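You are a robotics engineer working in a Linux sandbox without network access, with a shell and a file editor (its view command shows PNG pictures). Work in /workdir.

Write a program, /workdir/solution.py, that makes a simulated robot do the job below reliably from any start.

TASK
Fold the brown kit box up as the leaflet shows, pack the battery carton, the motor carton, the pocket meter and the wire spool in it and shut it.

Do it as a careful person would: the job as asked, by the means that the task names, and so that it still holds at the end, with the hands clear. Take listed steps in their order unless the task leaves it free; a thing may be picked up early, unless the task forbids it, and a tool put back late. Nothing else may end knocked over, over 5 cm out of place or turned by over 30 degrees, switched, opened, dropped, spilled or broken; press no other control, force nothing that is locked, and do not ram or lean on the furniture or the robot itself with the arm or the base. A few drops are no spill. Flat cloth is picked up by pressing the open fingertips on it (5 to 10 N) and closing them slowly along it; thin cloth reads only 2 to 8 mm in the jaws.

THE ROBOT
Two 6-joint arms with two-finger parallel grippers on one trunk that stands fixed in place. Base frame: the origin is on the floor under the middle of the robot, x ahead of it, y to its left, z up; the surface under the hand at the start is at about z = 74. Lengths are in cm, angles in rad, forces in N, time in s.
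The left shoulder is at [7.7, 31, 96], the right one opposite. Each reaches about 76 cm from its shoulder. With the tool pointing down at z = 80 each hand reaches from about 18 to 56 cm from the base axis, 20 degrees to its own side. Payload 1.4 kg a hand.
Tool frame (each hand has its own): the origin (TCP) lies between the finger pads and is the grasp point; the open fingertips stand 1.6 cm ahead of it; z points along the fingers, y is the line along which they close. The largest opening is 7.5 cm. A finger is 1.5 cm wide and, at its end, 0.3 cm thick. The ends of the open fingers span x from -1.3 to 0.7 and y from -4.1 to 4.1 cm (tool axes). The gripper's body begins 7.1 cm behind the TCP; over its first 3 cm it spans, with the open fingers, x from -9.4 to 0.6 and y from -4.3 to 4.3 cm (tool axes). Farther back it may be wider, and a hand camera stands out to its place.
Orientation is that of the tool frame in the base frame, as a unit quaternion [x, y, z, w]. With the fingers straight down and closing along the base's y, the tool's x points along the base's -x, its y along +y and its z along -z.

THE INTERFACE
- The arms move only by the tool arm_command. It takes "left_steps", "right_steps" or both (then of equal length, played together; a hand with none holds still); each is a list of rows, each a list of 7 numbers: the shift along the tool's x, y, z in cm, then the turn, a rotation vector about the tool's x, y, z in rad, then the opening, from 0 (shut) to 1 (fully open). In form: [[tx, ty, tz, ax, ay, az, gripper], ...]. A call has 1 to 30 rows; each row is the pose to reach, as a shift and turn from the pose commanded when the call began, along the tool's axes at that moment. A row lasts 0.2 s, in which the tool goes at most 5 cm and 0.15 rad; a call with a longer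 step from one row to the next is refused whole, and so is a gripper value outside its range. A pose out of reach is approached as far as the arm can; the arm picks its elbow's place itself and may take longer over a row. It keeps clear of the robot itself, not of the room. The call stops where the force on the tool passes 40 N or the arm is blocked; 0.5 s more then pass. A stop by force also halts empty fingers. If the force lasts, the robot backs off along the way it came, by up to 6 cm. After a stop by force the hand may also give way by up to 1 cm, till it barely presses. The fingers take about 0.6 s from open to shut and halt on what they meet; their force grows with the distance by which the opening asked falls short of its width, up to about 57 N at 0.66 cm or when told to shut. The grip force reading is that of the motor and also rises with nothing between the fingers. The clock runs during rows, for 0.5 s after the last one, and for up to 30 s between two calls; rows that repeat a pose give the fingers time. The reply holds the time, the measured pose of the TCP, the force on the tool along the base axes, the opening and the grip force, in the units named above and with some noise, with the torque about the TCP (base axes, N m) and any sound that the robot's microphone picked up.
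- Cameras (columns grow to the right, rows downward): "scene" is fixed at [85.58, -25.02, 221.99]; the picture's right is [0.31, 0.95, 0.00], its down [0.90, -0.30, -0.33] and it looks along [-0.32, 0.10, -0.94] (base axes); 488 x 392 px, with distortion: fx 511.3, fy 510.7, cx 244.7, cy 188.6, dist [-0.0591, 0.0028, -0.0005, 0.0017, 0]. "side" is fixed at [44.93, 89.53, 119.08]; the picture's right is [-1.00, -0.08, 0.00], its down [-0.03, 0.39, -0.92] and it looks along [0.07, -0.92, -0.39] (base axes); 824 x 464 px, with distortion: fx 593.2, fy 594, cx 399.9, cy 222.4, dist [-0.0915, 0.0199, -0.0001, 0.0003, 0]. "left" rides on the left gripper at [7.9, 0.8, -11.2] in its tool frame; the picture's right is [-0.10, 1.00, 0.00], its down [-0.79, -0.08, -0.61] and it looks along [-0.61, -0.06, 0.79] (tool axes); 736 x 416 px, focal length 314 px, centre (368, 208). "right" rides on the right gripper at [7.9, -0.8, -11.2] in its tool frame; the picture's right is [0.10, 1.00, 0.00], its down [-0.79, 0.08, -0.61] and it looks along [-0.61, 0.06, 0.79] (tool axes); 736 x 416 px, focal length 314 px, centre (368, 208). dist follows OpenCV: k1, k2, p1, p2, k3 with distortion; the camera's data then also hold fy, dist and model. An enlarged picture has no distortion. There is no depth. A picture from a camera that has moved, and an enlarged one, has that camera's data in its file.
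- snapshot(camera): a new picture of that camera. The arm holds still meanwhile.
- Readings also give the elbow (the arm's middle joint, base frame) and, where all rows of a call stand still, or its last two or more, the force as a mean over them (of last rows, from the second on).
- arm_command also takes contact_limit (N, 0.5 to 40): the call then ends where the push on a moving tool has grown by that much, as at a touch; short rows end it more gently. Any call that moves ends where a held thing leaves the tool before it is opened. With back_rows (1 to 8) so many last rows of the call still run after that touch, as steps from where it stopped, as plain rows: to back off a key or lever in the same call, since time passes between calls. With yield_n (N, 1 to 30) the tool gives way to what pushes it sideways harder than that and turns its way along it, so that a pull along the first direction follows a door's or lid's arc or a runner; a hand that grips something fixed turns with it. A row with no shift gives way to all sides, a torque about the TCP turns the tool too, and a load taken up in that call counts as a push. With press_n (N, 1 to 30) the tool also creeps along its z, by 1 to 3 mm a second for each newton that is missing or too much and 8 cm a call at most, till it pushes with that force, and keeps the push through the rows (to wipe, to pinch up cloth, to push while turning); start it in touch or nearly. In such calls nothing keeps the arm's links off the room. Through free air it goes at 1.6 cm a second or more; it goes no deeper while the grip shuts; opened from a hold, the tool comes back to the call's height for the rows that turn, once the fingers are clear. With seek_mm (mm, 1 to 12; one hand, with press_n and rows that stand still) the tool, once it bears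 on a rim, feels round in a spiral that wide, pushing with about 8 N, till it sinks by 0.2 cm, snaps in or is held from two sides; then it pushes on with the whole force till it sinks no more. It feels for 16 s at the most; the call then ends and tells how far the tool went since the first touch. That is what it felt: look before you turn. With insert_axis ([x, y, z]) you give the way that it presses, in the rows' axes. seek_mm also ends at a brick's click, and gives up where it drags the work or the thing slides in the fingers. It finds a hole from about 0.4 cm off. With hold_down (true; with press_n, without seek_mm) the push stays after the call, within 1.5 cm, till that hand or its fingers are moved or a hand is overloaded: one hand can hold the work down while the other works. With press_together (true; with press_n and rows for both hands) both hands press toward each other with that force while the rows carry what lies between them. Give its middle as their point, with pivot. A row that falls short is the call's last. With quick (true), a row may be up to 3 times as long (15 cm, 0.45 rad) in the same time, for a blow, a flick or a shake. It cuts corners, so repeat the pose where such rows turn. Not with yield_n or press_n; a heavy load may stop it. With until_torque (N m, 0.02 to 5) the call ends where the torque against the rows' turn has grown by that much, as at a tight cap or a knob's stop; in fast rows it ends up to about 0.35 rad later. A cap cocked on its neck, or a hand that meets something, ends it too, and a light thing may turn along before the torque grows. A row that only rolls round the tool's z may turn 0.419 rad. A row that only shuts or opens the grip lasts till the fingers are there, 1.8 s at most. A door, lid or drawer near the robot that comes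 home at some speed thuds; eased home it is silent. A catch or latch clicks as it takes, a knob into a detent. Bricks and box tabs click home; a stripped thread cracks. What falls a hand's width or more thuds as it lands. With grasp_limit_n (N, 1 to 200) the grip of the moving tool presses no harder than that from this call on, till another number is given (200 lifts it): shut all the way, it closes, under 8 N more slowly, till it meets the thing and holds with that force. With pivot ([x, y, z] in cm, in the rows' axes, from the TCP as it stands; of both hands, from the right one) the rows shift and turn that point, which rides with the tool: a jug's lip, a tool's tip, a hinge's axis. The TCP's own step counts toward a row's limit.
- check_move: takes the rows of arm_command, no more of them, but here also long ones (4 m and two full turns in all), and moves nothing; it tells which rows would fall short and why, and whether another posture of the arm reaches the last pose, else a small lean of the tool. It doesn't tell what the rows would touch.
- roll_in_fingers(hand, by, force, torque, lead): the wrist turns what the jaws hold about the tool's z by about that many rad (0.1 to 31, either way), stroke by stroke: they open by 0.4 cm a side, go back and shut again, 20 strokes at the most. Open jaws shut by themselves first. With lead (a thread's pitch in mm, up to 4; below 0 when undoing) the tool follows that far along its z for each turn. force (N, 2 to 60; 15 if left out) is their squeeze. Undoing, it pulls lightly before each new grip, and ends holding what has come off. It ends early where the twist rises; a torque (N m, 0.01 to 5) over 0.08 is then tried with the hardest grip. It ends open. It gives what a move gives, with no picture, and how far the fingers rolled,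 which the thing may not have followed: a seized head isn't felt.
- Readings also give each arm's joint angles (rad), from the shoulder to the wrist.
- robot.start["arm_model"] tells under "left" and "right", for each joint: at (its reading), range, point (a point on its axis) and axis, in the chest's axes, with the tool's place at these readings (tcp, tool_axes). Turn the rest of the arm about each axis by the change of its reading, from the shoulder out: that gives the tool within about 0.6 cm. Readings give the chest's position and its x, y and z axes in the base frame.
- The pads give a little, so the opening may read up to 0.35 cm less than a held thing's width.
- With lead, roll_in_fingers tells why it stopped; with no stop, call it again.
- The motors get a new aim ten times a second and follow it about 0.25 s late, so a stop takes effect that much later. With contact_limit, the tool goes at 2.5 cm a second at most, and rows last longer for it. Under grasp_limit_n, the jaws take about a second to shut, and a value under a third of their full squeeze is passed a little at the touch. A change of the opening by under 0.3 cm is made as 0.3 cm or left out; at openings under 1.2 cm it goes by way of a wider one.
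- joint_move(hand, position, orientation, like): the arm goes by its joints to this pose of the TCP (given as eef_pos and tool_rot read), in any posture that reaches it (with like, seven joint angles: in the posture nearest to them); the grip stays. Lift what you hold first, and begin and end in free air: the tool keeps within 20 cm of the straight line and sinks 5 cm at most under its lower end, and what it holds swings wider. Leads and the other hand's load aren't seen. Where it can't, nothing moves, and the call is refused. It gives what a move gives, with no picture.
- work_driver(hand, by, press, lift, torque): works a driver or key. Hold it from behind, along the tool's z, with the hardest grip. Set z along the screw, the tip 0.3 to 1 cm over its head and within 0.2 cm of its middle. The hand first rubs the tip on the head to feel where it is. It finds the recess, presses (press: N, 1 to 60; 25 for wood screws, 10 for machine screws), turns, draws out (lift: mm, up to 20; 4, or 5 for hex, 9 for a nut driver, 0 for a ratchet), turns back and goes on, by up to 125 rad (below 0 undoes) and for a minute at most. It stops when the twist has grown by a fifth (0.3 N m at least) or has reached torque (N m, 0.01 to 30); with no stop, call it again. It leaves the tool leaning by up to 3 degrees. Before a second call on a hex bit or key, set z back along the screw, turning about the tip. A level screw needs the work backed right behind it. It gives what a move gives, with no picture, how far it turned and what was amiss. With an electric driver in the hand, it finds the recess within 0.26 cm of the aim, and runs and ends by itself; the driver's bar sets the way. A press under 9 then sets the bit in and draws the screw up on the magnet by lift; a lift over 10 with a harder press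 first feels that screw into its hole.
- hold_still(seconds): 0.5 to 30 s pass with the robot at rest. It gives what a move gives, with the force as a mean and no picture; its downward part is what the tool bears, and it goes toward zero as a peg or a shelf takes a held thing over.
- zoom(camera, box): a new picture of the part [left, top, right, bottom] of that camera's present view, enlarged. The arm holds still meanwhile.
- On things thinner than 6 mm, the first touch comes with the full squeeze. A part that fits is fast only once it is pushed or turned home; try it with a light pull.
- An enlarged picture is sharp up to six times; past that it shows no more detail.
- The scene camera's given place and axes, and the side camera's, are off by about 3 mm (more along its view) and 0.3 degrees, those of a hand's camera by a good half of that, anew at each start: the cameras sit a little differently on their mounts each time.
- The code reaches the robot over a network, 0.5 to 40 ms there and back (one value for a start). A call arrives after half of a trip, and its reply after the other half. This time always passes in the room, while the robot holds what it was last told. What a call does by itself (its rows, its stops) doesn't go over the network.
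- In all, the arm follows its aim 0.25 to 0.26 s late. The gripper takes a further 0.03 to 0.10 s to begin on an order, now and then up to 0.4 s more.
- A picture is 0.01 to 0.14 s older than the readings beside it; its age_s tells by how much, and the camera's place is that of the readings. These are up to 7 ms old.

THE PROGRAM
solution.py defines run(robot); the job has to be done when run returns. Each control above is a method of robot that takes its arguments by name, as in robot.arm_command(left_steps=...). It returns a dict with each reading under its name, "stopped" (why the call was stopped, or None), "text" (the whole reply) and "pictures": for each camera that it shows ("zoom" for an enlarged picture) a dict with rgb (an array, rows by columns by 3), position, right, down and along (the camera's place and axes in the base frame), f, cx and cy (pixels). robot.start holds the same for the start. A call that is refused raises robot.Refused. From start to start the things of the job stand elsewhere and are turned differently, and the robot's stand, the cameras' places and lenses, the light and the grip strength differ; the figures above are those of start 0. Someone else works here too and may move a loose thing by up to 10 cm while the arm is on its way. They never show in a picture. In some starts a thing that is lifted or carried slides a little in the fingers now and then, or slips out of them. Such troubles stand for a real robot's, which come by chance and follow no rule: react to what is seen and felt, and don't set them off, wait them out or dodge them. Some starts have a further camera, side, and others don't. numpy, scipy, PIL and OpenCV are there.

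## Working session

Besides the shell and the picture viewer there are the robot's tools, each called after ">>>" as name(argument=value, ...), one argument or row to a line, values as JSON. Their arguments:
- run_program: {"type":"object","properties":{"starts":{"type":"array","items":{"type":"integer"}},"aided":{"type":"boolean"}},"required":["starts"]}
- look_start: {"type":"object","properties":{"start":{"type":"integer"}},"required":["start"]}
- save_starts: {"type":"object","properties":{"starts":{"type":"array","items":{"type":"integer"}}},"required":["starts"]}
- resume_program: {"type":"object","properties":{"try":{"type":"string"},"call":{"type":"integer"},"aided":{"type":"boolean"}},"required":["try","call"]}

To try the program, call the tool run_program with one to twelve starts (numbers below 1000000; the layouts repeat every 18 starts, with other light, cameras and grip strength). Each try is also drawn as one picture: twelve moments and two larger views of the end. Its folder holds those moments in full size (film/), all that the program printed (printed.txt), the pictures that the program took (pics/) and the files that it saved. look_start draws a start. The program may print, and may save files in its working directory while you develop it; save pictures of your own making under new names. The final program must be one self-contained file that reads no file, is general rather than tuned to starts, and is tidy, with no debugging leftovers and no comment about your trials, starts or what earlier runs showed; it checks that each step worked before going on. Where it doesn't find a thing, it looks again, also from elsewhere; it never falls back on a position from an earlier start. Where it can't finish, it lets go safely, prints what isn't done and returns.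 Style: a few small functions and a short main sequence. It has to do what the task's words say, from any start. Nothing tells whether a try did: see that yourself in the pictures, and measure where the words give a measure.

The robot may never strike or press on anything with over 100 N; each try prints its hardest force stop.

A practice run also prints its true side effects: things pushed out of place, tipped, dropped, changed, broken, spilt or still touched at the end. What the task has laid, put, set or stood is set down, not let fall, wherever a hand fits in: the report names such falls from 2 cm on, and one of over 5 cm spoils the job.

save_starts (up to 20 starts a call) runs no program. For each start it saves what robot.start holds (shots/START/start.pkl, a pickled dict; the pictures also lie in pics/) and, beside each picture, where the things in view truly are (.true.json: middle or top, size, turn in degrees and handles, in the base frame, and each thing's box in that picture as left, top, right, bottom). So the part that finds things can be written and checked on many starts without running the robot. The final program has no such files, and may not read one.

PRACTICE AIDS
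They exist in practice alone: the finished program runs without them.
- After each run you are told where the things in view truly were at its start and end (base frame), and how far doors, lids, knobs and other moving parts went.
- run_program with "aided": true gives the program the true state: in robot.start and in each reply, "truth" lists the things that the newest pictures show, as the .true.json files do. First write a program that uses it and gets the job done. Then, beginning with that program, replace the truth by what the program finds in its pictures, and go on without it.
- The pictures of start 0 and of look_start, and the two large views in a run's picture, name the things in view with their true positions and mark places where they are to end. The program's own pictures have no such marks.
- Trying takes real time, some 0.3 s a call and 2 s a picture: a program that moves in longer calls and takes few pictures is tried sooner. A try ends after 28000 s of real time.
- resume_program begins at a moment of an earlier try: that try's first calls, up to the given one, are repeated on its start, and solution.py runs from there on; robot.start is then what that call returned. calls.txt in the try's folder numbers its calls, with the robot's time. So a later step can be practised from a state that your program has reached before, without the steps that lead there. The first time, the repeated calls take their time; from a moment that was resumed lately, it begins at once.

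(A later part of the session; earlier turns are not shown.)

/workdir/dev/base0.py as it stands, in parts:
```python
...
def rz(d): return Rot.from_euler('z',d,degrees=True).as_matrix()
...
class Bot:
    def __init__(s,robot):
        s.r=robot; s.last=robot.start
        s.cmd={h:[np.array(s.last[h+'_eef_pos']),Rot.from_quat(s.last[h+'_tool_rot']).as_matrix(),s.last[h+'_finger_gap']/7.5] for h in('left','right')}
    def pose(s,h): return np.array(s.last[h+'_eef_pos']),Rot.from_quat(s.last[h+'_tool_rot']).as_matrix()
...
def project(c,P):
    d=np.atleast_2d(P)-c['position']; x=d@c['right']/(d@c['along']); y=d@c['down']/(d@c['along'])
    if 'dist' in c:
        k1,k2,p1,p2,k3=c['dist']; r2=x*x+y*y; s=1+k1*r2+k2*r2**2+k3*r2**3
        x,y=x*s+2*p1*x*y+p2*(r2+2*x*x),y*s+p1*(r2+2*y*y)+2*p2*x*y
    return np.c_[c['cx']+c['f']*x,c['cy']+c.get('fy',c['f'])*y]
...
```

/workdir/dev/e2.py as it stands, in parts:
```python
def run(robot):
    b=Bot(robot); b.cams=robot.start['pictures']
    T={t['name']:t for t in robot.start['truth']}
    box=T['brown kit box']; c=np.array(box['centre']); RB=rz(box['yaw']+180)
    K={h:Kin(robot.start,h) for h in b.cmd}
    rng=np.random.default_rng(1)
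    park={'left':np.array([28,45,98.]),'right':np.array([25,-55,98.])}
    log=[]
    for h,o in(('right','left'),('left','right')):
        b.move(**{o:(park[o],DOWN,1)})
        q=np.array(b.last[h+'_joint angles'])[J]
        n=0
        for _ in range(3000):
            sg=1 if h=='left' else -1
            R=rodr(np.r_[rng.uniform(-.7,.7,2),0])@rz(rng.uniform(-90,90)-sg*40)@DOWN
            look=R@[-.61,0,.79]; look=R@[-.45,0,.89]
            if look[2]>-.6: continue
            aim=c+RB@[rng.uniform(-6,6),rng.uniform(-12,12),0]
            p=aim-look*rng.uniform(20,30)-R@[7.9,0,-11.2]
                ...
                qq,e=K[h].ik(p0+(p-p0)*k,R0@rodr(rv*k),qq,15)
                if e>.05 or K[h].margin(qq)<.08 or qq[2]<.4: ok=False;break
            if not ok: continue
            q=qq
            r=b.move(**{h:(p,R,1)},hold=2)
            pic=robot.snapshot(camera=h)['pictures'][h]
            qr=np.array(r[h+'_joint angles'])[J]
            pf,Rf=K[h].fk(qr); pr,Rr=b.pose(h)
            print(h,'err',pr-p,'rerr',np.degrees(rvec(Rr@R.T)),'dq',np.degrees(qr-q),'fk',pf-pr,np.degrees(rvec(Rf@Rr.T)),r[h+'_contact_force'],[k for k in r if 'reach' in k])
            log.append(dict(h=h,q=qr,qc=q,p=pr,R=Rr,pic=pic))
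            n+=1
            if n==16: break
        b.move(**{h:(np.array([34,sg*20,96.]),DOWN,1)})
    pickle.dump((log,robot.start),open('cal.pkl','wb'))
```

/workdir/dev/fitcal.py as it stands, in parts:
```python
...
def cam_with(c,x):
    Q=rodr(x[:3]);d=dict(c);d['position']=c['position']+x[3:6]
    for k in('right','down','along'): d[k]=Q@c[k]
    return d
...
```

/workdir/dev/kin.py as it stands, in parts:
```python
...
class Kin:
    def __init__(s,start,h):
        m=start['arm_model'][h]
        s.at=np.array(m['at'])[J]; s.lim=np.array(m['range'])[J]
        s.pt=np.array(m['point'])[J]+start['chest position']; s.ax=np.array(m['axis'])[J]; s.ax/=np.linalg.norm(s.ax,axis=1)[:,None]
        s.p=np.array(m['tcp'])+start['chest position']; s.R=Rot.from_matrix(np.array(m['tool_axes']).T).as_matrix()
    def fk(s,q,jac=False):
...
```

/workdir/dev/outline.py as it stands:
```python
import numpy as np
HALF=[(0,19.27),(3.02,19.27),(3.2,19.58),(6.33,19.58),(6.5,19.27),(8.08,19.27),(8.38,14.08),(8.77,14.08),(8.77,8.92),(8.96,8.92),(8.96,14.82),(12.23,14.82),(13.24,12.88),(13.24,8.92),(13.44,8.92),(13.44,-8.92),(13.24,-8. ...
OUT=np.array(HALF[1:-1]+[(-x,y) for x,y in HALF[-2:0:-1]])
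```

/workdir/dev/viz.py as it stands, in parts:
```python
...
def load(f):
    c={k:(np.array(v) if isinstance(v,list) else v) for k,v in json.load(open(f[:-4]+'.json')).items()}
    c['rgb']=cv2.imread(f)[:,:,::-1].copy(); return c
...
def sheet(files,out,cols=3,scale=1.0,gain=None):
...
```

```bash
cd /workdir; cat > dev/fitcal2.py <<'EOF'
import sys;sys.path.insert(0,'/workdir/dev')
from fitcal import *
def grav(K,q):
    p,R,Jm,P=K.fk(q,True); A=Jm[3:].T
    cs=[(P[1]+P[2])/2,(P[2]+P[3])/2,(P[3]+P[4])/2,p+R@[-4.4,0,-10]]; ms=[1.47,.98,.5,1.0]; first=[1,2,3,5]
    t=np.zeros(6)
    for c,m,f in zip(cs,ms,first):
        for j in range(f+1): t[j]+=A[j]@np.cross((c-P[j])/100,[0,0,-9.81*m])
    return t
for st in(14,17,2):
  log,start=pickle.load(open(f'tmp/cal{st}.pkl','rb'))
  T={t['name']:t for t in start['truth']};O=np.array(T['brown kit box']['centre'])
  K={h:Kin(start,h) for h in('left','right')}
  log=[L for L in log if L['med']<.2]
  for L in log:
      k=K[L['h']];L['g']=grav(k,L['q']);_,_,L['J'],_=k.fk(L['q'],True);L['sg']=np.sign(L['qc']-L['q'])
  for name,use in(('off+cam',[1,1,0,0,0,0]),('+sag',[1,1,1,0,0,0]),('+base',[1,1,1,1,0,0]),('+backlash',[1,1,1,0,1,0]),('+gain',[1,1,1,0,0,1])):
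    def delta(L,x):
        y=x[3:].reshape(2,6,6)[int(L['h']=='left')]*np.array(use)[:,None]
        d=L['J']@(y[0]+y[2]*L['g']*[1,.1,.1,1,1,1]+y[4]*L['sg']+y[5]*(L['q']-K[L['h']].at))
        w=d[3:]+L['R']@y[1,:3]+y[3,:3]; c=L['pic']['position']
        t=d[:3]+np.cross(d[3:],c-L['p'])+L['R']@y[1,3:]*20+y[3,3:]*20+np.cross(y[3,:3],c-K[L['h']].pt[0])
        return np.r_[w,t]
    def res(x):
        o=[]
        for L in log:
            P=(L['P'][::3]-O)@rz(np.degrees(x[2])).T+O+[x[0],x[1],0]
            o.append(((project(cam_with(L['pic'],delta(L,x)),P)-L['m'][::3])*L['n'][::3]).sum(1))
        pr=np.ones((2,6,6))*10;pr[:,1]=200
        return np.r_[np.concatenate(o),x[:2]*20,x[2]*100,x[3:]*pr.ravel()]
    s=least_squares(res,np.zeros(75),loss='soft_l1',f_scale=.5,max_nfev=12)
    e=np.array([delta(L,s.x)-L['x'] for L in log if L['sd'][:3].max()<.005])
    print(st,name,'med %.2f'%np.median(np.abs(s.fun[:-75])),'box',s.x[:2],np.degrees(s.x[2]).round(2),'rot sd',np.degrees(e[:,:3]).std(0),'pos sd',e[:,3:].std(0))
    if name in('+sag','+backlash'):
      for y in s.x[3:].reshape(2,6,6): print('   ',*[np.degrees(r) for r,u in zip(y,use) if u])
EOF
time python3 dev/fitcal2.py
```

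```text
14 off+cam med 0.77 box [-0.49 -0.09] -0.26 rot sd [0.29 0.29 0.2 ] pos sd [0.2  0.15 0.18]
14 +sag med 0.65 box [-0.  0.] -0.17 rot sd [0.31 0.22 0.2 ] pos sd [0.16 0.17 0.18]
    [-0.96 -0.17 -0.05  0.38  0.14  0.49] [ 0.27 -0.16 -0.06 -0.31  0.91 -0.18] [-0.    0.11  0.11  0.93 -0.6  -0.  ]
    [ 0.05 -0.18 -0.4   0.12  1.19 -1.07] [-0.18 -0.03  0.62  0.18  0.59  0.25] [-0.    0.56  0.01  0.79 -0.2  -0.  ]
14 +base med 0.36 box [-0.  0.] 0.13 rot sd [0.09 0.13 0.15] pos sd [0.08 0.1  0.05]
14 +backlash med 0.52 box [-0.  0.] 0.17 rot sd [0.32 0.24 0.16] pos sd [0.13 0.18 0.18]
    [-0.95 -0.11  0.12  0.17  0.11  0.17] [ 0.19 -0.14 -0.18 -0.23  0.6  -0.29] [ 0.   -0.02  0.12  0.87 -0.52  0.  ] [-0.05 -0.07 -0.15 -0.09  0.01  0.05]
    [ 0.05 -0.01 -0.33 -0.    1.17 -0.84] [-0.21 -0.09  0.52  0.23  0.47  0.02] [-0.    0.5  -0.02  0.67 -0.06 -0.  ] [-0.09 -0.02  0.   -0.03 -0.07 -0.09]
14 +gain med 0.62 box [-0.01  0.  ] -0.31 rot sd [0.3  0.27 0.26] pos sd [0.22 0.17 0.18]
17 off+cam med 1.34 box [-0.01  0.01] 1.01 rot sd [0.23 0.42 0.18] pos sd [0.37 0.25 0.21]
17 +sag med 1.33 box [ 0. -0.] 0.22 rot sd [0.44 0.72 0.17] pos sd [0.38 0.21 0.32]
    [ 0.92 -0.78 -0.17 -1.25  1.64  1.03] [-0.28 -0.57  0.84  1.15  0.21 -0.92] [ 0.    0.69 -0.01 -0.03  0.5  -0.  ]
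    [-2.27  0.29  0.78  1.67 -1.75  2.55] [ 0.84 -0.23 -2.25 -0.53 -0.47 -0.39] [-0.    0.02  0.53  1.32 -0.41 -0.  ]
17 +base med 0.54 box [-0.  0.] 0.69 rot sd [0.18 0.19 0.14] pos sd [0.22 0.14 0.07]
17 +backlash med 2.07 box [ 0. -0.] -0.43 rot sd [0.52 1.2  0.53] pos sd [0.49 0.26 0.41]
    [ 0.52 -0.48 -0.1  -0.8   1.18  0.96] [-0.31 -0.41  0.85  0.66  0.13 -0.4 ] [ 0.   -0.06 -0.03  0.13  0.27 -0.  ] [ 0.12  0.09  0.09  0.08 -0.11  0.07]
    [-1.94  0.21  0.93  1.39 -1.58  2.09] [ 0.74 -0.37 -1.92 -0.03 -0.24 -0.4 ] [-0.    0.1   0.52  0.65 -0.23 -0.  ] [-0.14 -0.23  0.07  0.01 -0.01  0.63]
17 +gain med 1.22 box [ 0. -0.] 0.44 rot sd [0.4  0.45 0.35] pos sd [0.36 0.24 0.34]
2 off+cam med 1.06 box [-0.01  0.01] 1.31 rot sd [0.37 0.59 0.25] pos sd [0.49 0.19 0.26]
2 +sag med 0.79 box [-0.  0.] 1.32 rot sd [0.21 0.53 0.22] pos sd [0.49 0.18 0.21]
    [ 0.18 -0.84 -0.24 -1.35 -0.99 -0.19] [-0.09 -0.3  -0.3   0.58  0.15 -0.27] [0.   0.85 0.08 0.48 0.47 0.  ]
    [-0.38  0.91 -0.32  1.18  1.71 -0.52] [-0.49 -0.04  0.73 -1.01 -0.43  1.5 ] [ 0.   -0.29  0.08  0.87 -0.81 -0.  ]
2 +base med 0.74 box [-0.  0.] 0.91 rot sd [0.14 0.68 0.15] pos sd [0.48 0.15 0.2 ]
2 +backlash med 1.08 box [-0.  0.] 1.17 rot sd [0.25 0.65 0.16] pos sd [0.5  0.2  0.27]
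    [ 0.39 -0.21 -0.61 -1.06 -0.95 -0.08] [-0.1  -0.08 -0.14  0.34  0.06 -0.16] [ 0.    0.35 -0.23  0.16  0.32  0.  ] [-0.08 -0.01  0.12  0.01 -0.18  0.07]
    [-0.39  0.56  0.11  0.39  1.71 -0.77] [-0.45 -0.15  0.88 -0.55 -0.23  0.4 ] [ 0.    0.31  0.08  0.23 -0.15  0.  ] [ 0.03 -0.16 -0.04  0.1   0.16  0.01]
2 +gain med 0.77 box [-0.  0.] 1.38 rot sd [0.2  0.61 0.18] pos sd [0.52 0.17 0.25]
real	0m38.897s
user	0m50.221s
sys	0m0.165s
```

```bash
cd /workdir; cat > dev/fitcal2.py <<'EOF'
import sys;sys.path.insert(0,'/workdir/dev')
from fitcal import *
def grav(K,q):
    p,R,Jm,P=K.fk(q,True); A=Jm[3:].T
    cs=[(P[1]+P[2])/2,(P[2]+P[3])/2,(P[3]+P[4])/2,p+R@[-4.4,0,-10]]; ms=[1.47,.98,.5,1.0]; first=[1,2,3,5]
    t=np.zeros(6)
    for c,m,f in zip(cs,ms,first):
        for j in range(f+1): t[j]+=A[j]@np.cross((c-P[j])/100,[0,0,-9.81*m])
    return t
def sk(v): return np.array([[0,-v[2],v[1]],[v[2],0,-v[0]],[-v[1],v[0],0]])
D=np.pi/180
def tw(c,p): # [rot about p, shift] -> camera delta
    return np.block([[np.eye(3),np.zeros((3,3))],[-sk(c-p),np.eye(3)]])
for st in(14,17,2):
  log,start=pickle.load(open(f'tmp/cal{st}.pkl','rb'))
  T={t['name']:t for t in start['truth']};O=np.array(T['brown kit box']['centre'])
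  K={h:Kin(start,h) for h in('left','right')}
  log=[L for L in log if L['med']<.2]
  for L in log:
      k=K[L['h']];g=grav(k,L['q']);_,_,Jm,_=k.fk(L['q'],True);sg=np.sign(L['qc']-L['q']);c=L['pic']['position']
      f=lambda x:((project(cam_with(L['pic'],x),L['P'])-L['m'])*L['n']).sum(1)
      Jx=np.array([(f(L['x']+e*1e-5)-f(L['x']))/1e-5 for e in np.eye(6)]).T
      C=np.linalg.inv(Jx.T@Jx)+np.diag([(.05*D)**2]*3+[.03**2]*3); L['W']=np.linalg.cholesky(np.linalg.inv(C)).T
      Jc=tw(c,L['p'])@np.vstack([Jm[3:],Jm[:3]]); RR=np.kron(np.eye(2),L['R'])
      L['F']=dict(off=Jc*D,cam=RR*[.2*D,.2*D,.2*D,.2,.2,.2],sag=Jc*g*[1,.1,.1,1,1,1]*D,base=tw(c,k.pt[0])*[D,D,D,.5,.5,.5],bl=Jc*sg*D*.3,gain=Jc*(L['q']-k.at)*D,
        tool=tw(c,L['p'])@RR*[D,D,D,.3,.3,.3],gs=Jc*np.tanh(g/.2)*D)
      L['B']=(tw(c,O)*[D*.3,0,D*.3,.03,.03,0])[:,2:5]
  for use in('off cam','off cam sag','off cam base','off cam sag base','off cam sag base bl','off cam sag base gain','off cam sag base tool','off cam gs base','off cam sag base bl tool gain'):
      u=use.split();n=6*len(u)
      def row(L):
          A=np.zeros((6,2*n+3));i=int(L['h']=='left');A[:,i*n:i*n+n]=np.hstack([L['F'][k] for k in u]);A[:,-3:]=L['B'];return A
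      A=[row(L) for L in log];w=np.ones(len(log))
      for _ in range(6):
          M=np.vstack([a*L['W']@r for a,L,r in zip(w,log,A)]+[np.eye(2*n+3)]);y=np.concatenate([a*L['W']@L['x'] for a,L in zip(w,log)]+[np.zeros(2*n+3)])
          x=np.linalg.lstsq(M,y,rcond=None)[0]
          chi=np.array([np.linalg.norm(L['W']@(r@x-L['x'])) for L,r in zip(log,A)]);w=1/np.sqrt(1+(chi/4)**2)
      print(st,use,'chi med %.2f'%np.median(chi),'prior %.1f'%(x@x))
      if use=='off cam sag base bl':
          for y in x[:-3].reshape(2,-1,6): print('   ',*y)
EOF
time python3 dev/fitcal2.py
```

```text
14 off cam chi med 5.88 prior 21.1
14 off cam sag chi med 4.92 prior 21.4
14 off cam base chi med 3.01 prior 13.5
14 off cam sag base chi med 2.51 prior 12.6
14 off cam sag base bl chi med 1.73 prior 13.0
    [-0.19  0.41  0.79  0.09 -0.1   0.77] [-0.11 -0.51 -0.02 -0.46  0.77 -0.84] [ 0.    0.5  -0.31  0.69  0.56 -0.01] [-0.06 -1.42 -0.14  0.82  0.12  0.01] [-0.28 -0.08 -0.06 -0.05 -0.06  0.05]
    [ 0.34  0.05  0.17 -0.1   0.81 -0.94] [-0.76 -0.66  0.07  0.29  0.52  0.5 ] [-0.    0.45  0.34  0.48  0.47  0.  ] [ 0.02 -1.01 -0.19  0.65  0.14 -0.36] [-0.23 -0.07 -0.03 -0.09 -0.12 -0.21]
14 off cam sag base gain chi med 1.82 prior 13.1
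14 off cam sag base tool chi med 2.49 prior 9.6
14 off cam gs base chi med 2.39 prior 11.8
14 off cam sag base bl tool gain chi med 1.66 prior 10.1
17 off cam chi med 6.92 prior 110.9
17 off cam sag chi med 5.52 prior 113.4
17 off cam base chi med 2.96 prior 96.8
17 off cam sag base chi med 2.25 prior 93.3
17 off cam sag base bl chi med 2.13 prior 94.1
    [ 0.48 -0.46  0.51 -2.75  1.51  1.73] [-1.17 -0.87  0.3   0.88  0.12 -0.76] [0.   0.85 0.04 0.58 0.78 0.  ] [-0.03 -1.11  0.44 -0.94 -0.45  0.02] [-0.2  -0.06  0.07 -0.05  0.07  0.05]
    [-0.4   0.59 -0.19  3.32 -2.53  6.25] [ 0.3  -1.76 -1.14 -0.32 -0.47 -0.16] [-0.    0.25  0.84  0.5   0.64  0.02] [ 0.32 -0.79  0.42  2.34  1.4  -0.2 ] [-0.03  0.   -0.22 -0.15  0.05 -0.09]
17 off cam sag base gain chi med 1.76 prior 92.3
17 off cam sag base tool chi med 2.27 prior 67.9
17 off cam gs base chi med 2.23 prior 98.0
17 off cam sag base bl tool gain chi med 1.79 prior 66.5
2 off cam chi med 6.71 prior 72.3
2 off cam sag chi med 4.73 prior 78.8
2 off cam base chi med 3.10 prior 30.5
2 off cam sag base chi med 2.36 prior 30.7
2 off cam sag base bl chi med 1.94 prior 31.1
    [-0.15 -0.42  0.41 -2.44 -1.06 -0.09] [-0.4   0.33 -0.2  -0.22  0.69  0.15] [-0.    0.68 -0.19  0.76  0.54  0.  ] [-0.09 -0.93 -0.15 -1.56  0.04  0.05] [-0.19 -0.01 -0.15 -0.09 -0.01  0.09]
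    [ 0.26 -0.11  0.01  1.78  1.56 -1.2 ] [ 0.58 -0.3   0.25 -0.61 -0.15  1.14] [0.   0.33 0.89 0.72 0.41 0.  ] [ 0.12 -0.95 -0.29  1.89 -0.4  -1.04] [-0.19 -0.01  0.14  0.17 -0.16  0.09]
2 off cam sag base gain chi med 2.24 prior 28.0
2 off cam sag base tool chi med 2.36 prior 27.6
2 off cam gs base chi med 2.44 prior 29.8
2 off cam sag base bl tool gain chi med 1.82 prior 25.0
real	0m0.637s
user	0m1.001s
sys	0m0.096s
```

```bash
cd /workdir; cat >> dev/fitcal2.py <<'EOF'
      if use=='off cam sag base': print('CAL%d='%st,np.round(x[:-3].reshape(2,-1,6),3).tolist(),x[-3:]*[.3,.03,.03])
EOF
python3 dev/fitcal2.py | grep CAL
cat > dev/base1.py <<'EOF'
import json, pickle
import numpy as np, cv2
from scipy.spatial.transform import Rotation as Rot
np.set_printoptions(precision=2, suppress=True, linewidth=200)
D=np.pi/180
DOWN=np.diag([-1.,1,-1])
J=[0,1,3,4,5,6]
def rodr(v): return cv2.Rodrigues(np.asarray(v,float))[0]
def rvec(R): return Rot.from_matrix(R).as_rotvec()
def rx(d): return rodr([d*D,0,0])
def ry(d): return rodr([0,d*D,0])
def rz(d): return rodr([0,0,d*D])
def project(c,P):
    d=np.atleast_2d(P)-c['position']; x=d@c['right']/(d@c['along']); y=d@c['down']/(d@c['along'])
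    if 'dist' in c:
        k1,k2,p1,p2,k3=c['dist']; r2=x*x+y*y; s=1+k1*r2+k2*r2**2+k3*r2**3
        x,y=x*s+2*p1*x*y+p2*(r2+2*x*x),y*s+p1*(r2+2*y*y)+2*p2*x*y
    return np.c_[c['cx']+c['f']*x,c['cy']+c.get('fy',c['f'])*y]
class Arm:
    def __init__(s,model,h,cal):
        m=model[h]; s.h=h; C=np.array([0,0,96.])
        s.at=np.array(m['at'])[J]; s.lim=np.array(m['range'])[J]
        s.pt=np.array(m['point'])[J]+C; s.ax=np.array(m['axis'])[J]; s.ax/=np.linalg.norm(s.ax,axis=1)[:,None]
        s.p0=np.array(m['tcp'])+C; s.R0=Rot.from_matrix(np.array(m['tool_axes']).T).as_matrix()
        s.cal=np.array(cal); s.q=s.at.copy(); s.g=1.
    def fk(s,q):
        R=np.eye(3);t=np.zeros(3);A=[];P=[]
        for a,p,d in zip(s.ax,s.pt,q-s.at):
            A.append(R@a);P.append(R@p+t)
            Q=rodr(a*d); t=t+R@(p-Q@p); R=R@Q
        return R@s.p0+t,R@s.R0,np.array(A),np.array(P)
    def grav(s,q):
        p,R,A,P=s.fk(q)
        cs=np.array([(P[1]+P[2])/2,(P[2]+P[3])/2,(P[3]+P[4])/2,p+R@[-4.4,0,-10]]);t=np.zeros(6)
        for c,m,f in zip(cs,[1.47,.98,.5,1.],[2,3,4,6]):
            d=(c-P[:f])/100; t[:f]+=9.81*m*(A[:f,1]*d[:,0]-A[:f,0]*d[:,1])
        return t
    def true(s,q):
        off,_,sag,base=s.cal
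        p,R,A,P=s.fk(q+D*(off+sag*s.grav(q)*[1,.1,.1,1,1,1]));B=rodr(base[:3]*D)
        return s.pt[0]+B@(p-s.pt[0])+base[3:]*.5,B@R,A,P
    def ik(s,p,R,q,it=30):
        for _ in range(it):
            a,B,A,P=s.true(q); e=np.r_[p-a,20*rvec(R@B.T)]
            if np.abs(e).max()<4e-3: break
            Jm=np.vstack([np.cross(A,a-P).T,20*A.T]); d=np.linalg.solve(Jm.T@Jm+.5*np.eye(6),Jm.T@e)
            q=np.clip(q+d*min(1,.4/np.abs(d).max()),s.lim[:,0]+.02,s.lim[:,1]-.02)
        return q,np.linalg.norm(e)
class Bot:
    def __init__(s,robot,cal,model=None):
        s.r=robot; s.last=robot.start; s.cams=robot.start['pictures']; s.log=open('log.txt','w')
        s.A={h:Arm(model or robot.start['arm_model'],h,c) for h,c in zip(('right','left'),cal)}
    def say(s,*a): print(*a,file=s.log,flush=True)
    def goal(s,h): return s.A[h].true(s.A[h].q)[:2]
    def pose(s,h): return s.A[h].true(np.array(s.last[h+'_joint angles'])[J])[:2]
    def move(s,v=15,w=0.6,hold=0,opts={},**goals):
        n=1;st={h:s.goal(h) for h in goals}
        for h,(p,R,g) in goals.items():
            n=max(n,np.linalg.norm(p-st[h][0])/(v*.2),np.linalg.norm(rvec(st[h][1].T@R))/(w*.2))
        n=int(np.ceil(n)); paths={}
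        for h,(p,R,g) in goals.items():
            p0,R0=st[h]; rv=rvec(R0.T@R); g0=s.A[h].g
            paths[h]=[(p0+(np.array(p)-p0)*min(1,k/n),R0@rodr(rv*min(1,k/n)),g0+(g-g0)*min(1,k/n)) for k in range(1,n+1+hold)]
        return s.play(paths,opts)
    def play(s,paths,opts={}):
        n=len(next(iter(paths.values())))
        for a in range(0,n,30):
            kw={}
            for h,P in paths.items():
                A=s.A[h];p0,R0=A.fk(A.q)[:2];rows=[]
                for p,R,g in P[a:a+30]:
                    A.q,e=A.ik(p,R,A.q);A.g=g
                    if e>.1: s.say('IK short',h,round(e,2),A.q)
                    p,R=A.fk(A.q)[:2]; rows.append([*map(float,R0.T@(p-p0)),*map(float,rvec(R0.T@R)),float(np.clip(g,0,1))])
                kw[h+'_steps']=rows
            s.last=s.r.arm_command(**kw,**opts)
            ex=[l for l in s.last['text'].split('\n') if not l.startswith(('left_','right_','time_s','chest','left joints','right joints'))]
            if ex or s.last['stopped']: s.say('!!',ex,s.last['stopped'])
        return s.last
    def truth(s): return {t['name'].replace('brown kit box ','').replace('brown kit ',''):t for t in s.last.get('truth',[])}
    def rep(s,tag,*hs):
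        T=s.truth();o=tag+' '+' '.join('%s=%.0f'%(''.join(w[0] for w in n.split())+n[-1],t['now']) for n,t in sorted(T.items()) if 'now' in t and abs(t['now'])>.5)
        if 'box' in T: o+=' box%s %s t%s'%(T['box']['centre'],T['box']['yaw'],T['box']['tilt'])
        for h in hs:
            p,R=s.pose(h);c=s.goal(h); o+=' |%s p%s e%s F%s g%.1f'%(h[0],(p-s.O)@s.RB,(p-c[0])@s.RB,np.round(np.array(s.last[h+'_contact_force'])@s.RB),s.last[h+'_finger_gap'])
        s.say(o)
    def zoom(s,cam,P,half):
        c=s.cams[cam]; u,v=project(c,P)[0]; H,W=c['rgb'].shape[:2]
        a=half*c['f']/((np.array(P)-c['position'])@c['along']); e=a*H/W
        u=np.clip(u,a,W-a);v=np.clip(v,e,H-e)
        return s.r.zoom(camera=cam,box=[int(u-a),int(v-e),int(u+a),int(v+e)])['pictures']['zoom']
    def setbox(s):
        b=s.truth()['box'];s.O=np.array([*b['centre'][:2],74.]);s.RB=rz(b['yaw']+180)
    def at(s,tip,R,g=0,off=(0,0,1.6)):
        R=s.RB@R; return s.O+s.RB@np.array(tip,float)-R@np.array(off,float),R,g
EOF
```

```text
CAL14= [[[-0.19, 0.422, 0.752, 0.074, -0.127, 0.772], [0.081, -0.444, -0.046, -0.586, 0.832, -0.624], [-0.0, 0.438, -0.153, 0.665, 0.606, -0.006], [-0.054, -1.422, -0.175, 0.783, 0.124, 0.051]], [[0.307, -0.325, 0.421, -0.09, 0.821, -0.974], [-0.766, -0.468, 0.074, 0.181, 0.496, 0.631], [0.0, 0.489, 0.248, 0.485, 0.33, 0.009], [0.087, -0.942, -0.192, 0.675, 0.032, -0.473]]] [-0.07  0.    0.  ]
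CAL17= [[[0.472, -0.526, 0.866, -2.848, 1.508, 1.716], [-1.061, -0.766, 0.318, 0.85, 0.053, -0.423], [-0.0, 0.771, -0.323, 0.545, 0.673, 0.011], [-0.055, -1.067, 0.443, -0.919, -0.406, 0.184]], [[-0.404, 0.84, -0.12, 3.181, -2.541, 6.245], [0.229, -1.734, -1.132, -0.359, -0.47, -0.119], [0.0, 0.031, 1.0, 0.426, 0.602, 0.019], [0.312, -0.809, 0.409, 2.332, 1.415, -0.083]]] [-0.32  0.    0.  ]
CAL2= [[[-0.177, -0.439, 0.497, -2.462, -1.001, -0.147], [-0.378, 0.503, -0.19, -0.356, 0.635, 0.314], [0.0, 0.679, -0.401, 0.821, 0.51, 0.001], [-0.033, -0.878, -0.145, -1.663, 0.058, 0.105]], [[0.271, 0.156, -0.084, 1.655, 1.562, -1.222], [0.445, -0.402, 0.249, -0.466, -0.111, 1.119], [-0.0, 0.221, 1.044, 0.573, 0.626, 0.002], [0.119, -0.909, -0.278, 1.855, -0.41, -0.797]]] [-0.34  0.   -0.  ]
```

```bash
cd /workdir; python3 dev/fitcal2.py | grep CAL | sed 's/\]\]\] .*/]]]/' > dev/cals.py; cat > dev/e3.py <<'EOF'
TIP=(-.3,0,1.6)
def run(robot):
    b=Bot(robot,CAL14); b.setbox()
    RL=rx(-25)@rz(-60)@DOWN
    RR=ry(-20)@rz(90)@DOWN
    b.move(left=b.at((3,6,12),RL,0,TIP),right=b.at((-15,-2,10),RR,0,TIP))
    b.move(left=b.at((3,4,1),RL,0,TIP),right=b.at((-14.5,-2,1),RR,0,TIP),hold=1)
    b.rep('above','left','right')
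    for z in(.5,0,-.5,-1):
        b.move(left=b.at((3,4,z),RL,0,TIP),right=b.at((-14.5,-2,max(z,-.5)),RR,0,TIP),v=3,hold=2)
        b.rep('z%.1f'%z,'left','right')
    b.zoom('side',b.O+b.RB@[-9,0,2],14); robot.snapshot(camera='right')
    for x in(-14,-13.5,-13,-12.5):
        b.move(right=b.at((x,-2,-.3),RR,0,TIP),v=3,hold=1); b.rep('x%.1f'%x,'right')
    for a in range(0,141,10):
        b.move(right=b.at((-8.65-3.9*np.cos(a*D),-2,3.9*np.sin(a*D)),RR,0,TIP),v=3,hold=1); b.rep('a%d'%a,'right')
        if a in(20,50,90,120): b.zoom('side',b.O+b.RB@[-9,0,2],14)
        if a in(90,110,130,140):
            g=b.goal('right')
            b.move(right=b.at((-14,-2,1),RR,0,TIP),v=6,hold=1) if 0 else b.play({'right':[b.at((-8.65-3.5*np.cos(t*D),-2,3.5*np.sin(t*D)),RR,0,TIP) for t in np.linspace(a,10,12)]}); b.rep('  back')
            b.last=robot.hold_still(seconds=5);b.rep('  +5s')
            b.play({'right':[b.at((-8.65-3.5*np.cos(t*D),-2,3.5*np.sin(t*D)),RR,0,TIP) for t in np.linspace(10,a,12)]})
EOF
cat dev/base1.py dev/cals.py dev/e3.py > solution.py
```

```text
(no output)
```

>>> run_program(
  starts=[14],
  aided=true,
)

```text
start 14: the program ran to its end; ended at 75 s after 43 calls; force stops 0; side effects: none; picture: runs/005_start14/film.png
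truly, at the start (base frame, cm): brown kit box middle [38.2, -7.8, 74.1], turned -159.0 degrees; battery carton middle [39.5, 31.1, 74.8], turned -26.0 degrees; brown kit box inside top [38.2, -8.0, 74.3], turned -159.0 degrees; motor carton middle [60.0, 31.3, 75.1], turned -1.0 degrees; pocket meter middle [28.5, 21.5, 75.0], turned -147.0 degrees; wire spool middle [45.6, 15.0, 75.0], turned 102.0 degrees; brown kit box right front ear middle [23.6, -0.9, 74.1], turned to -0.0 degrees (shut 90.0, open 0.0); brown kit box right side middle [27.9, -11.8, 74.1], turned to 0.0 degrees (shut 90.0, open 0.0); brown kit box front wall middle [34.0, 3.0, 74.1], turned to -0.0 degrees (shut 90.0, open 0.0); brown kit box wall top middle [33.0, 5.5, 74.1], turned to -0.0 degrees (shut 90.0, open 0.0); brown kit box inner wall middle [32.0, 8.0, 74.1], turned to 0.0 degrees (shut 90.0, open 0.0); brown kit box right back ear middle [32.1, -22.6, 74.1], turned to 0.0 degrees (shut 90.0, open 0.0); brown kit box left front ear middle [44.2, 7.1, 74.1], turned to -0.0 degrees (shut 90.0, open 0.0); brown kit box back wall middle [42.4, -18.6, 74.1], turned to -0.0 degrees (shut 90.0, open 0.0); brown kit box left side middle [48.5, -3.8, 74.1], turned to 0.0 degrees (shut 90.0, open 0.0); brown kit box left back ear middle [52.6, -14.5, 74.1], turned to 0.0 degrees (shut 90.0, open 0.0)
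truly, at the end (base frame, cm): brown kit box middle [38.2, -7.8, 74.1], turned -159.0 degrees; battery carton middle [39.5, 31.1, 74.8], turned -26.0 degrees; brown kit box inside top [38.2, -8.0, 74.3], turned -159.0 degrees; motor carton middle [60.0, 31.3, 75.1], turned -1.0 degrees; pocket meter middle [28.5, 21.5, 75.0], turned -147.0 degrees; wire spool middle [45.6, 15.0, 75.0], turned 102.0 degrees; brown kit box front wall middle [34.0, 3.0, 74.1], turned to -0.0 degrees (shut 90.0, open 0.0); brown kit box wall top middle [33.0, 5.5, 74.1], turned to -0.0 degrees (shut 90.0, open 0.0); brown kit box right side middle [27.9, -11.8, 74.1], turned to 0.0 degrees (shut 90.0, open 0.0); brown kit box left side middle [48.5, -3.8, 74.1], turned to 0.0 degrees (shut 90.0, open 0.0); brown kit box left front ear middle [44.2, 7.1, 74.1], turned to -0.0 degrees (shut 90.0, open 0.0); brown kit box inner wall middle [32.0, 8.0, 74.1], turned to 0.0 degrees (shut 90.0, open 0.0); brown kit box right back ear middle [32.1, -22.6, 74.1], turned to 0.0 degrees (shut 90.0, open 0.0); brown kit box back wall middle [42.4, -18.6, 74.1], turned to -0.0 degrees (shut 90.0, open 0.0); brown kit box right front ear middle [23.6, -0.9, 74.1], turned to -0.0 degrees (shut 90.0, open 0.0); brown kit box left back ear middle [52.6, -14.5, 74.1], turned to 0.0 degrees (shut 90.0, open 0.0)
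truly, parts that move: brown kit box right front ear turns from 90 (shut) to 0 (open) degrees: -0 at the start, -0 to -0 on the way, -0 at the end; brown kit box right side turns from 90 (shut) to 0 (open) degrees: 0 at the start, 0 to 0 on the way, 0 at the end; brown kit box front wall turns from 90 (shut) to 0 (open) degrees: -0 at the start, -0 to -0 on the way, -0 at the end; brown kit box wall top turns from 90 (shut) to 0 (open) degrees: -0 at the start, -0 to -0 on the way, -0 at the end; brown kit box inner wall turns from 90 (shut) to 0 (open) degrees: 0 at the start, 0 to 0 on the way, 0 at the end; brown kit box right back ear turns from 90 (shut) to 0 (open) degrees: 0 at the start, 0 to 0 on the way, 0 at the end; brown kit box left front ear turns from 90 (shut) to 0 (open) degrees: -0 at the start, -0 to -0 on the way, -0 at the end; brown kit box back wall turns from 90 (shut) to 0 (open) degrees: -0 at the start, -0 to -0 on the way, -0 at the end
```

```bash
cd /workdir; cat > L <<'EOF'
#!/bin/bash
# show log of the newest try and make a sheet of its pictures
d=$(ls -d /workdir/runs/* | sort | tail -1); [ -n "$1" ] && d=$(ls -d /workdir/runs/$1*|tail -1); echo $d; cat $d/log.txt 2>/dev/null; tail -5 $d/printed.txt
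python3 - <<PY
import sys;sys.path.insert(0,'/workdir/dev')
from viz import *
f=[x for x in sorted(glob.glob('$d/pics/*.png')) if '/000_' not in x]
if f: sheet(f[-${2:-9}:],'/workdir/tmp/a.png',3,.62,.7)
PY
EOF
chmod +x L; ./L
```

```text
/workdir/runs/005_start14
!! ["right hand out of reach, approached as far as the arm can: row 3 (row 3: the arm would meet the robot's body; short by 2.0 cm and 0.0 rad)"] None
above  box[38.2, -7.8, 74.1] -159.0 t0 |l p[2.92 5.44 5.42] e[0.08 0.53 3.08] F[-2.  3.  2.] g0.0 |r p[-15.25  -2.22   6.81] e[-0.2   0.08  4.31] F[-0.  1.  0.] g0.0
!! ["right hand out of reach, approached as far as the arm can: row 1 (row 1: the arm would meet the robot's body; short by 0.5 cm and 0.0 rad)"] None
z0.5  box[38.2, -7.8, 74.1] -159.0 t0 |l p[2.93 5.42 4.83] e[0.08 0.51 2.99] F[ 1. -0.  1.] g0.0 |r p[-15.25  -2.22   6.81] e[-0.2   0.08  4.81] F[-1.  0.  1.] g0.0
!! ["right hand out of reach, approached as far as the arm can: row 1 (row 1: the arm would meet the robot's body; short by 0.5 cm and 0.0 rad)"] None
z0.0  box[38.2, -7.8, 74.1] -159.0 t0 |l p[2.84 5.42 4.33] e[-0.01  0.51  2.99] F[ 1. -1.  1.] g0.0 |r p[-15.25  -2.22   6.81] e[-0.2   0.08  5.31] F[-0.  1.  1.] g0.0
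!! ["right hand out of reach, approached as far as the arm can: row 1 (row 1: the arm would meet the robot's body; short by 0.5 cm and 0.0 rad)"] None
z-0.5  box[38.2, -7.8, 74.1] -159.0 t0 |l p[2.87 5.39 3.78] e[0.02 0.48 2.94] F[1. 1. 0.] g0.0 |r p[-15.25  -2.22   6.81] e[-0.2   0.08  5.81] F[-1.  0.  1.] g0.0
z-1.0  box[38.2, -7.8, 74.1] -159.0 t0 |l p[2.89 5.38 3.3 ] e[0.04 0.46 2.96] F[ 0. -0.  0.] g0.0 |r p[-15.25  -2.22   6.81] e[-0.2   0.08  5.81] F[-1.  0.  1.] g0.0
x-14.0  box[38.2, -7.8, 74.1] -159.0 t0 |r p[-14.9   -2.34   6.94] e[-0.35 -0.04  5.73] F[-1. -0.  0.] g0.0
x-13.5  box[38.2, -7.8, 74.1] -159.0 t0 |r p[-14.42  -2.4    6.91] e[-0.38 -0.1   5.7 ] F[-1. -1.  1.] g0.0
x-13.0  box[38.2, -7.8, 74.1] -159.0 t0 |r p[-13.88  -2.36   6.94] e[-0.33 -0.06  5.73] F[-1.  0. -0.] g0.0
x-12.5  box[38.2, -7.8, 74.1] -159.0 t0 |r p[-13.4   -2.33   6.9 ] e[-0.36 -0.03  5.7 ] F[-2.  0.  0.] g0.0
a0  box[38.2, -7.8, 74.1] -159.0 t0 |r p[-13.5   -2.34   7.04] e[-0.41 -0.04  5.53] F[ 1.  2. -1.] g0.0
a10  box[38.2, -7.8, 74.1] -159.0 t0 |r p[-13.42  -2.42   7.74] e[-0.38 -0.12  5.56] F[ 0.  0. -3.] g0.0
a20  box[38.2, -7.8, 74.1] -159.0 t0 |r p[-13.23  -2.35   8.41] e[-0.36 -0.05  5.57] F[-1. -1. -1.] g0.0
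a30  box[38.2, -7.8, 74.1] -159.0 t0 |r p[-12.91  -2.35   9.03] e[-0.34 -0.05  5.58] F[-0.  0. -1.] g0.0
a40  box[38.2, -7.8, 74.1] -159.0 t0 |r p[-12.52  -2.33   9.6 ] e[-0.33 -0.03  5.59] F[-0.  0. -2.] g0.0
a50  box[38.2, -7.8, 74.1] -159.0 t0 |r p[-12.03  -2.37  10.11] e[-0.33 -0.07  5.62] F[-4. -3. -0.] g0.0
a60  box[38.2, -7.8, 74.1] -159.0 t0 |r p[-11.41  -2.4   10.54] e[-0.27 -0.1   5.66] F[ 0.  1. -1.] g0.0
a70  box[38.2, -7.8, 74.1] -159.0 t0 |r p[-10.87  -2.36  10.81] e[-0.34 -0.06  5.65] F[-2. -1.  0.] g0.0
a80  box[38.2, -7.8, 74.1] -159.0 t0 |r p[-10.16  -2.36  11.03] e[-0.28 -0.06  5.69] F[-2. -1.  0.] g0.0
a90  box[38.2, -7.8, 74.1] -159.0 t0 |r p[-9.55 -2.39 11.08] e[-0.35 -0.09  5.68] F[-2.  0.  0.] g0.0
  back  box[38.2, -7.8, 74.1] -159.0 t0
  +5s  box[38.2, -7.8, 74.1] -159.0 t0
a100  box[38.2, -7.8, 74.1] -159.0 t0 |r p[-8.84 -2.29 11.06] e[-0.32  0.01  5.72] F[-1.  1.  0.] g0.0
a110  box[38.2, -7.8, 74.1] -159.0 t0 |r p[-8.32 -2.45 10.8 ] e[-0.45 -0.15  5.63] F[-1.  1.  0.] g0.0
  back  box[38.2, -7.8, 74.1] -159.0 t0
  +5s  box[38.2, -7.8, 74.1] -159.0 t0
a120  box[38.2, -7.8, 74.1] -159.0 t0 |r p[-7.64 -2.33 10.62] e[-0.4  -0.03  5.73] F[-2. -0. -0.] g0.0
a130  box[38.2, -7.8, 74.1] -159.0 t0 |r p[-7.11 -2.44 10.21] e[-0.42 -0.14  5.72] F[-2.  0.  1.] g0.0
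  back  box[38.2, -7.8, 74.1] -159.0 t0
  +5s  box[38.2, -7.8, 74.1] -159.0 t0
a140  box[38.2, -7.8, 74.1] -159.0 t0 |r p[-6.63 -2.42  9.67] e[-0.42 -0.12  5.66] F[-2.  0.  1.] g0.0
  back  box[38.2, -7.8, 74.1] -159.0 t0
  +5s  box[38.2, -7.8, 74.1] -159.0 t0
```

View /workdir/tmp/a.png

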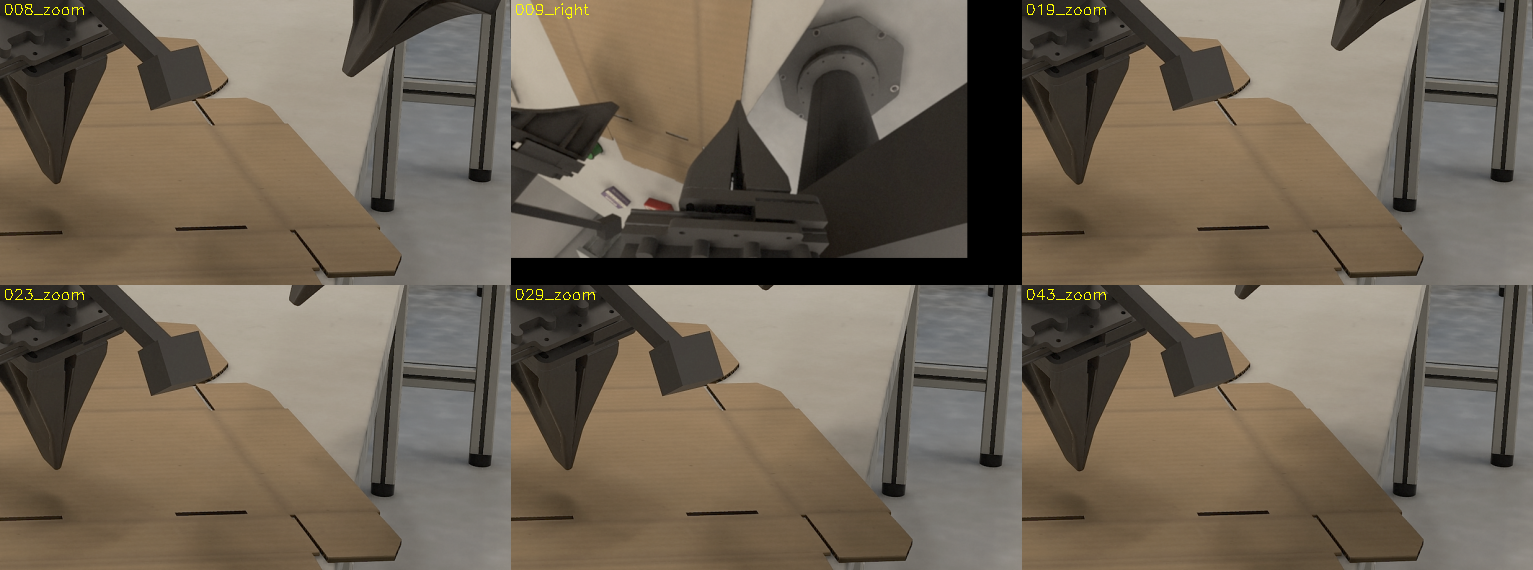

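```bash
cd /workdir; python3 - <<'EOF'
s=open('dev/base1.py').read()
s=s.replace("""            if ex or s.last['stopped']: s.say('!!',ex,s.last['stopped'])
""","""            if ex or s.last['stopped']: s.say('!!',ex,s.last['stopped'])
            if s.last['stopped'] or 'out of reach' in s.last['text']:
                for h in paths: s.A[h].q=np.array(s.last[h+'_joint angles'])[J]
                if not opts: raise RuntimeError('short')
                break
""")
s=s.replace("(p-s.O)@s.RB,(p-c[0])","(p+R@[-.3,0,1.6]-s.O)@s.RB,(p-c[0])")
s=s.replace("o+=' box%s %s t%s'%(T['box']['centre'],T['box']['yaw'],T['box']['tilt'])","d=np.round((T['box']['centre']-s.O)@s.RB-[0,0,.1],1);o+=' B%s %s t%s'%(d,T['box']['yaw'],T['box']['tilt']) if abs(d).max()>0 or T['box']['tilt'] else ''")
open('dev/base1.py','w').write(s)
s=open('dev/e3.py').read()
s=s.replace('CAL14','CAL17').replace('ry(-20)','ry(-12)').replace("rx(-25)@rz(-60)","rx(25)@rz(-90)").replace("(3,6,12)","(5,6,12)").replace("(3,4,","(5,5,").replace(",-2,",",-3,")
open('dev/e3.py','w').write(s)
EOF
cat dev/base1.py dev/cals.py dev/e3.py > solution.py
```

```text
(no output)
```

>>> run_program(
  starts=[17],
  aided=true,
)

```text
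start 17: the program crashed; ended at 3 s after 1 calls; force stops 0; side effects: none; picture: runs/006_start17/film.png
truly, at the start (base frame, cm): brown kit box middle [40.8, 5.0, 74.1], turned -178.0 degrees; battery carton middle [63.6, 24.4, 74.8], turned -121.0 degrees; brown kit box inside top [40.9, 4.9, 74.3], turned -178.0 degrees; motor carton middle [29.4, 28.1, 75.1], turned -89.0 degrees; pocket meter middle [60.7, 7.6, 75.0], turned 176.0 degrees; wire spool middle [37.8, 31.6, 75.0], turned 59.0 degrees; brown kit box right back ear middle [30.1, -6.8, 74.1], turned to 0.0 degrees (shut 90.0, open 0.0); brown kit box right side middle [29.8, 4.7, 74.1], turned to 0.0 degrees (shut 90.0, open 0.0); brown kit box right front ear middle [29.5, 16.5, 74.1], turned to -0.0 degrees (shut 90.0, open 0.0); brown kit box inner wall middle [40.4, 22.0, 74.1], turned to 0.0 degrees (shut 90.0, open 0.0); brown kit box wall top middle [40.5, 19.3, 74.1], turned to -0.0 degrees (shut 90.0, open 0.0); brown kit box front wall middle [40.5, 16.6, 74.1], turned to -0.0 degrees (shut 90.0, open 0.0); brown kit box back wall middle [41.2, -6.5, 74.1], turned to -0.0 degrees (shut 90.0, open 0.0); brown kit box right lid wing middle [31.4, -18.2, 74.1], turned to 0.0 degrees (shut 90.0, open 0.0); brown kit box lid middle [41.5, -17.6, 74.1], turned to 0.0 degrees (shut 90.0, open 0.0); brown kit box left front ear middle [51.6, 17.1, 74.1], turned to -0.0 degrees (shut 90.0, open 0.0)
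truly, at the end (base frame, cm): brown kit box middle [40.8, 5.0, 74.1], turned -178.0 degrees; battery carton middle [63.6, 24.4, 74.8], turned -121.0 degrees; brown kit box inside top [40.9, 4.9, 74.3], turned -178.0 degrees; motor carton middle [29.4, 28.1, 75.1], turned -89.0 degrees; pocket meter middle [60.7, 7.6, 75.0], turned 176.0 degrees; wire spool middle [37.8, 31.6, 75.0], turned 59.0 degrees; brown kit box right side middle [29.8, 4.7, 74.1], turned to 0.0 degrees (shut 90.0, open 0.0); brown kit box front wall middle [40.5, 16.6, 74.1], turned to -0.0 degrees (shut 90.0, open 0.0); brown kit box right back ear middle [30.1, -6.8, 74.1], turned to 0.0 degrees (shut 90.0, open 0.0); brown kit box wall top middle [40.5, 19.3, 74.1], turned to -0.0 degrees (shut 90.0, open 0.0); brown kit box inner wall middle [40.4, 22.0, 74.1], turned to 0.0 degrees (shut 90.0, open 0.0); brown kit box left front ear middle [51.6, 17.1, 74.1], turned to -0.0 degrees (shut 90.0, open 0.0); brown kit box right front ear middle [29.5, 16.5, 74.1], turned to -0.0 degrees (shut 90.0, open 0.0); brown kit box left side middle [51.9, 5.3, 74.1], turned to 0.0 degrees (shut 90.0, open 0.0); brown kit box back wall middle [41.2, -6.5, 74.1], turned to -0.0 degrees (shut 90.0, open 0.0); brown kit box right lid wing middle [31.4, -18.2, 74.1], turned to 0.0 degrees (shut 90.0, open 0.0)
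truly, parts that move: brown kit box right back ear turns from 90 (shut) to 0 (open) degrees: 0 at the start, 0 to 0 on the way, 0 at the end; brown kit box right side turns from 90 (shut) to 0 (open) degrees: 0 at the start, 0 to 0 on the way, 0 at the end; brown kit box right front ear turns from 90 (shut) to 0 (open) degrees: -0 at the start, -0 to -0 on the way, -0 at the end; brown kit box inner wall turns from 90 (shut) to 0 (open) degrees: 0 at the start, 0 to 0 on the way, 0 at the end; brown kit box wall top turns from 90 (shut) to 0 (open) degrees: -0 at the start, -0 to -0 on the way, -0 at the end; brown kit box front wall turns from 90 (shut) to 0 (open) degrees: -0 at the start, -0 to -0 on the way, -0 at the end; brown kit box back wall turns from 90 (shut) to 0 (open) degrees: -0 at the start, -0 to -0 on the way, -0 at the end; brown kit box right lid wing turns from 90 (shut) to 0 (open) degrees: 0 at the start, 0 to 0 on the way, 0 at the end
Traceback (most recent call last):
  File "solution.py", line 108, in run
    b.move(left=b.at((5,6,12),RL,0,TIP),right=b.at((-15,-3,10),RR,0,TIP))
    ~~~~~~^^^^^^^^^^^^^^^^^^^^^^^^^^^^^^^^^^^^^^^^^^^^^^^^^^^^^^^^^^^^^^^
  File "solution.py", line 64, in move
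    return s.play(paths,opts)
           ~~~~~~^^^^^^^^^^^^
  File "solution.py", line 81, in play
    if not opts: raise RuntimeError('short')
                 ^^^^^^^^^^^^^^^^^^^^^^^^^^^
RuntimeError: short
```

```bash
cd /workdir; ./L
```

```text
/workdir/runs/006_start17
IK short left 0.47 [ 0.62  0.96  0.87  1.52  1.85 -0.67]
IK short left 1.7 [ 0.64  1.04  0.76  1.52  1.87 -0.75]
IK short left 3.16 [ 0.67  1.11  0.63  1.52  1.9  -0.84]
IK short left 5.43 [ 0.69  1.22  0.45  1.52  1.93 -0.93]
!! ['left hand out of reach, approached as far as the arm can: row 11 (row 11: the arm would meet the other arm; short by 0.4 cm and 0.035 rad)'] None
           ~~~~~~^^^^^^^^^^^^
  File "solution.py", line 81, in play
    if not opts: raise RuntimeError('short')
                 ^^^^^^^^^^^^^^^^^^^^^^^^^^^
RuntimeError: short
```

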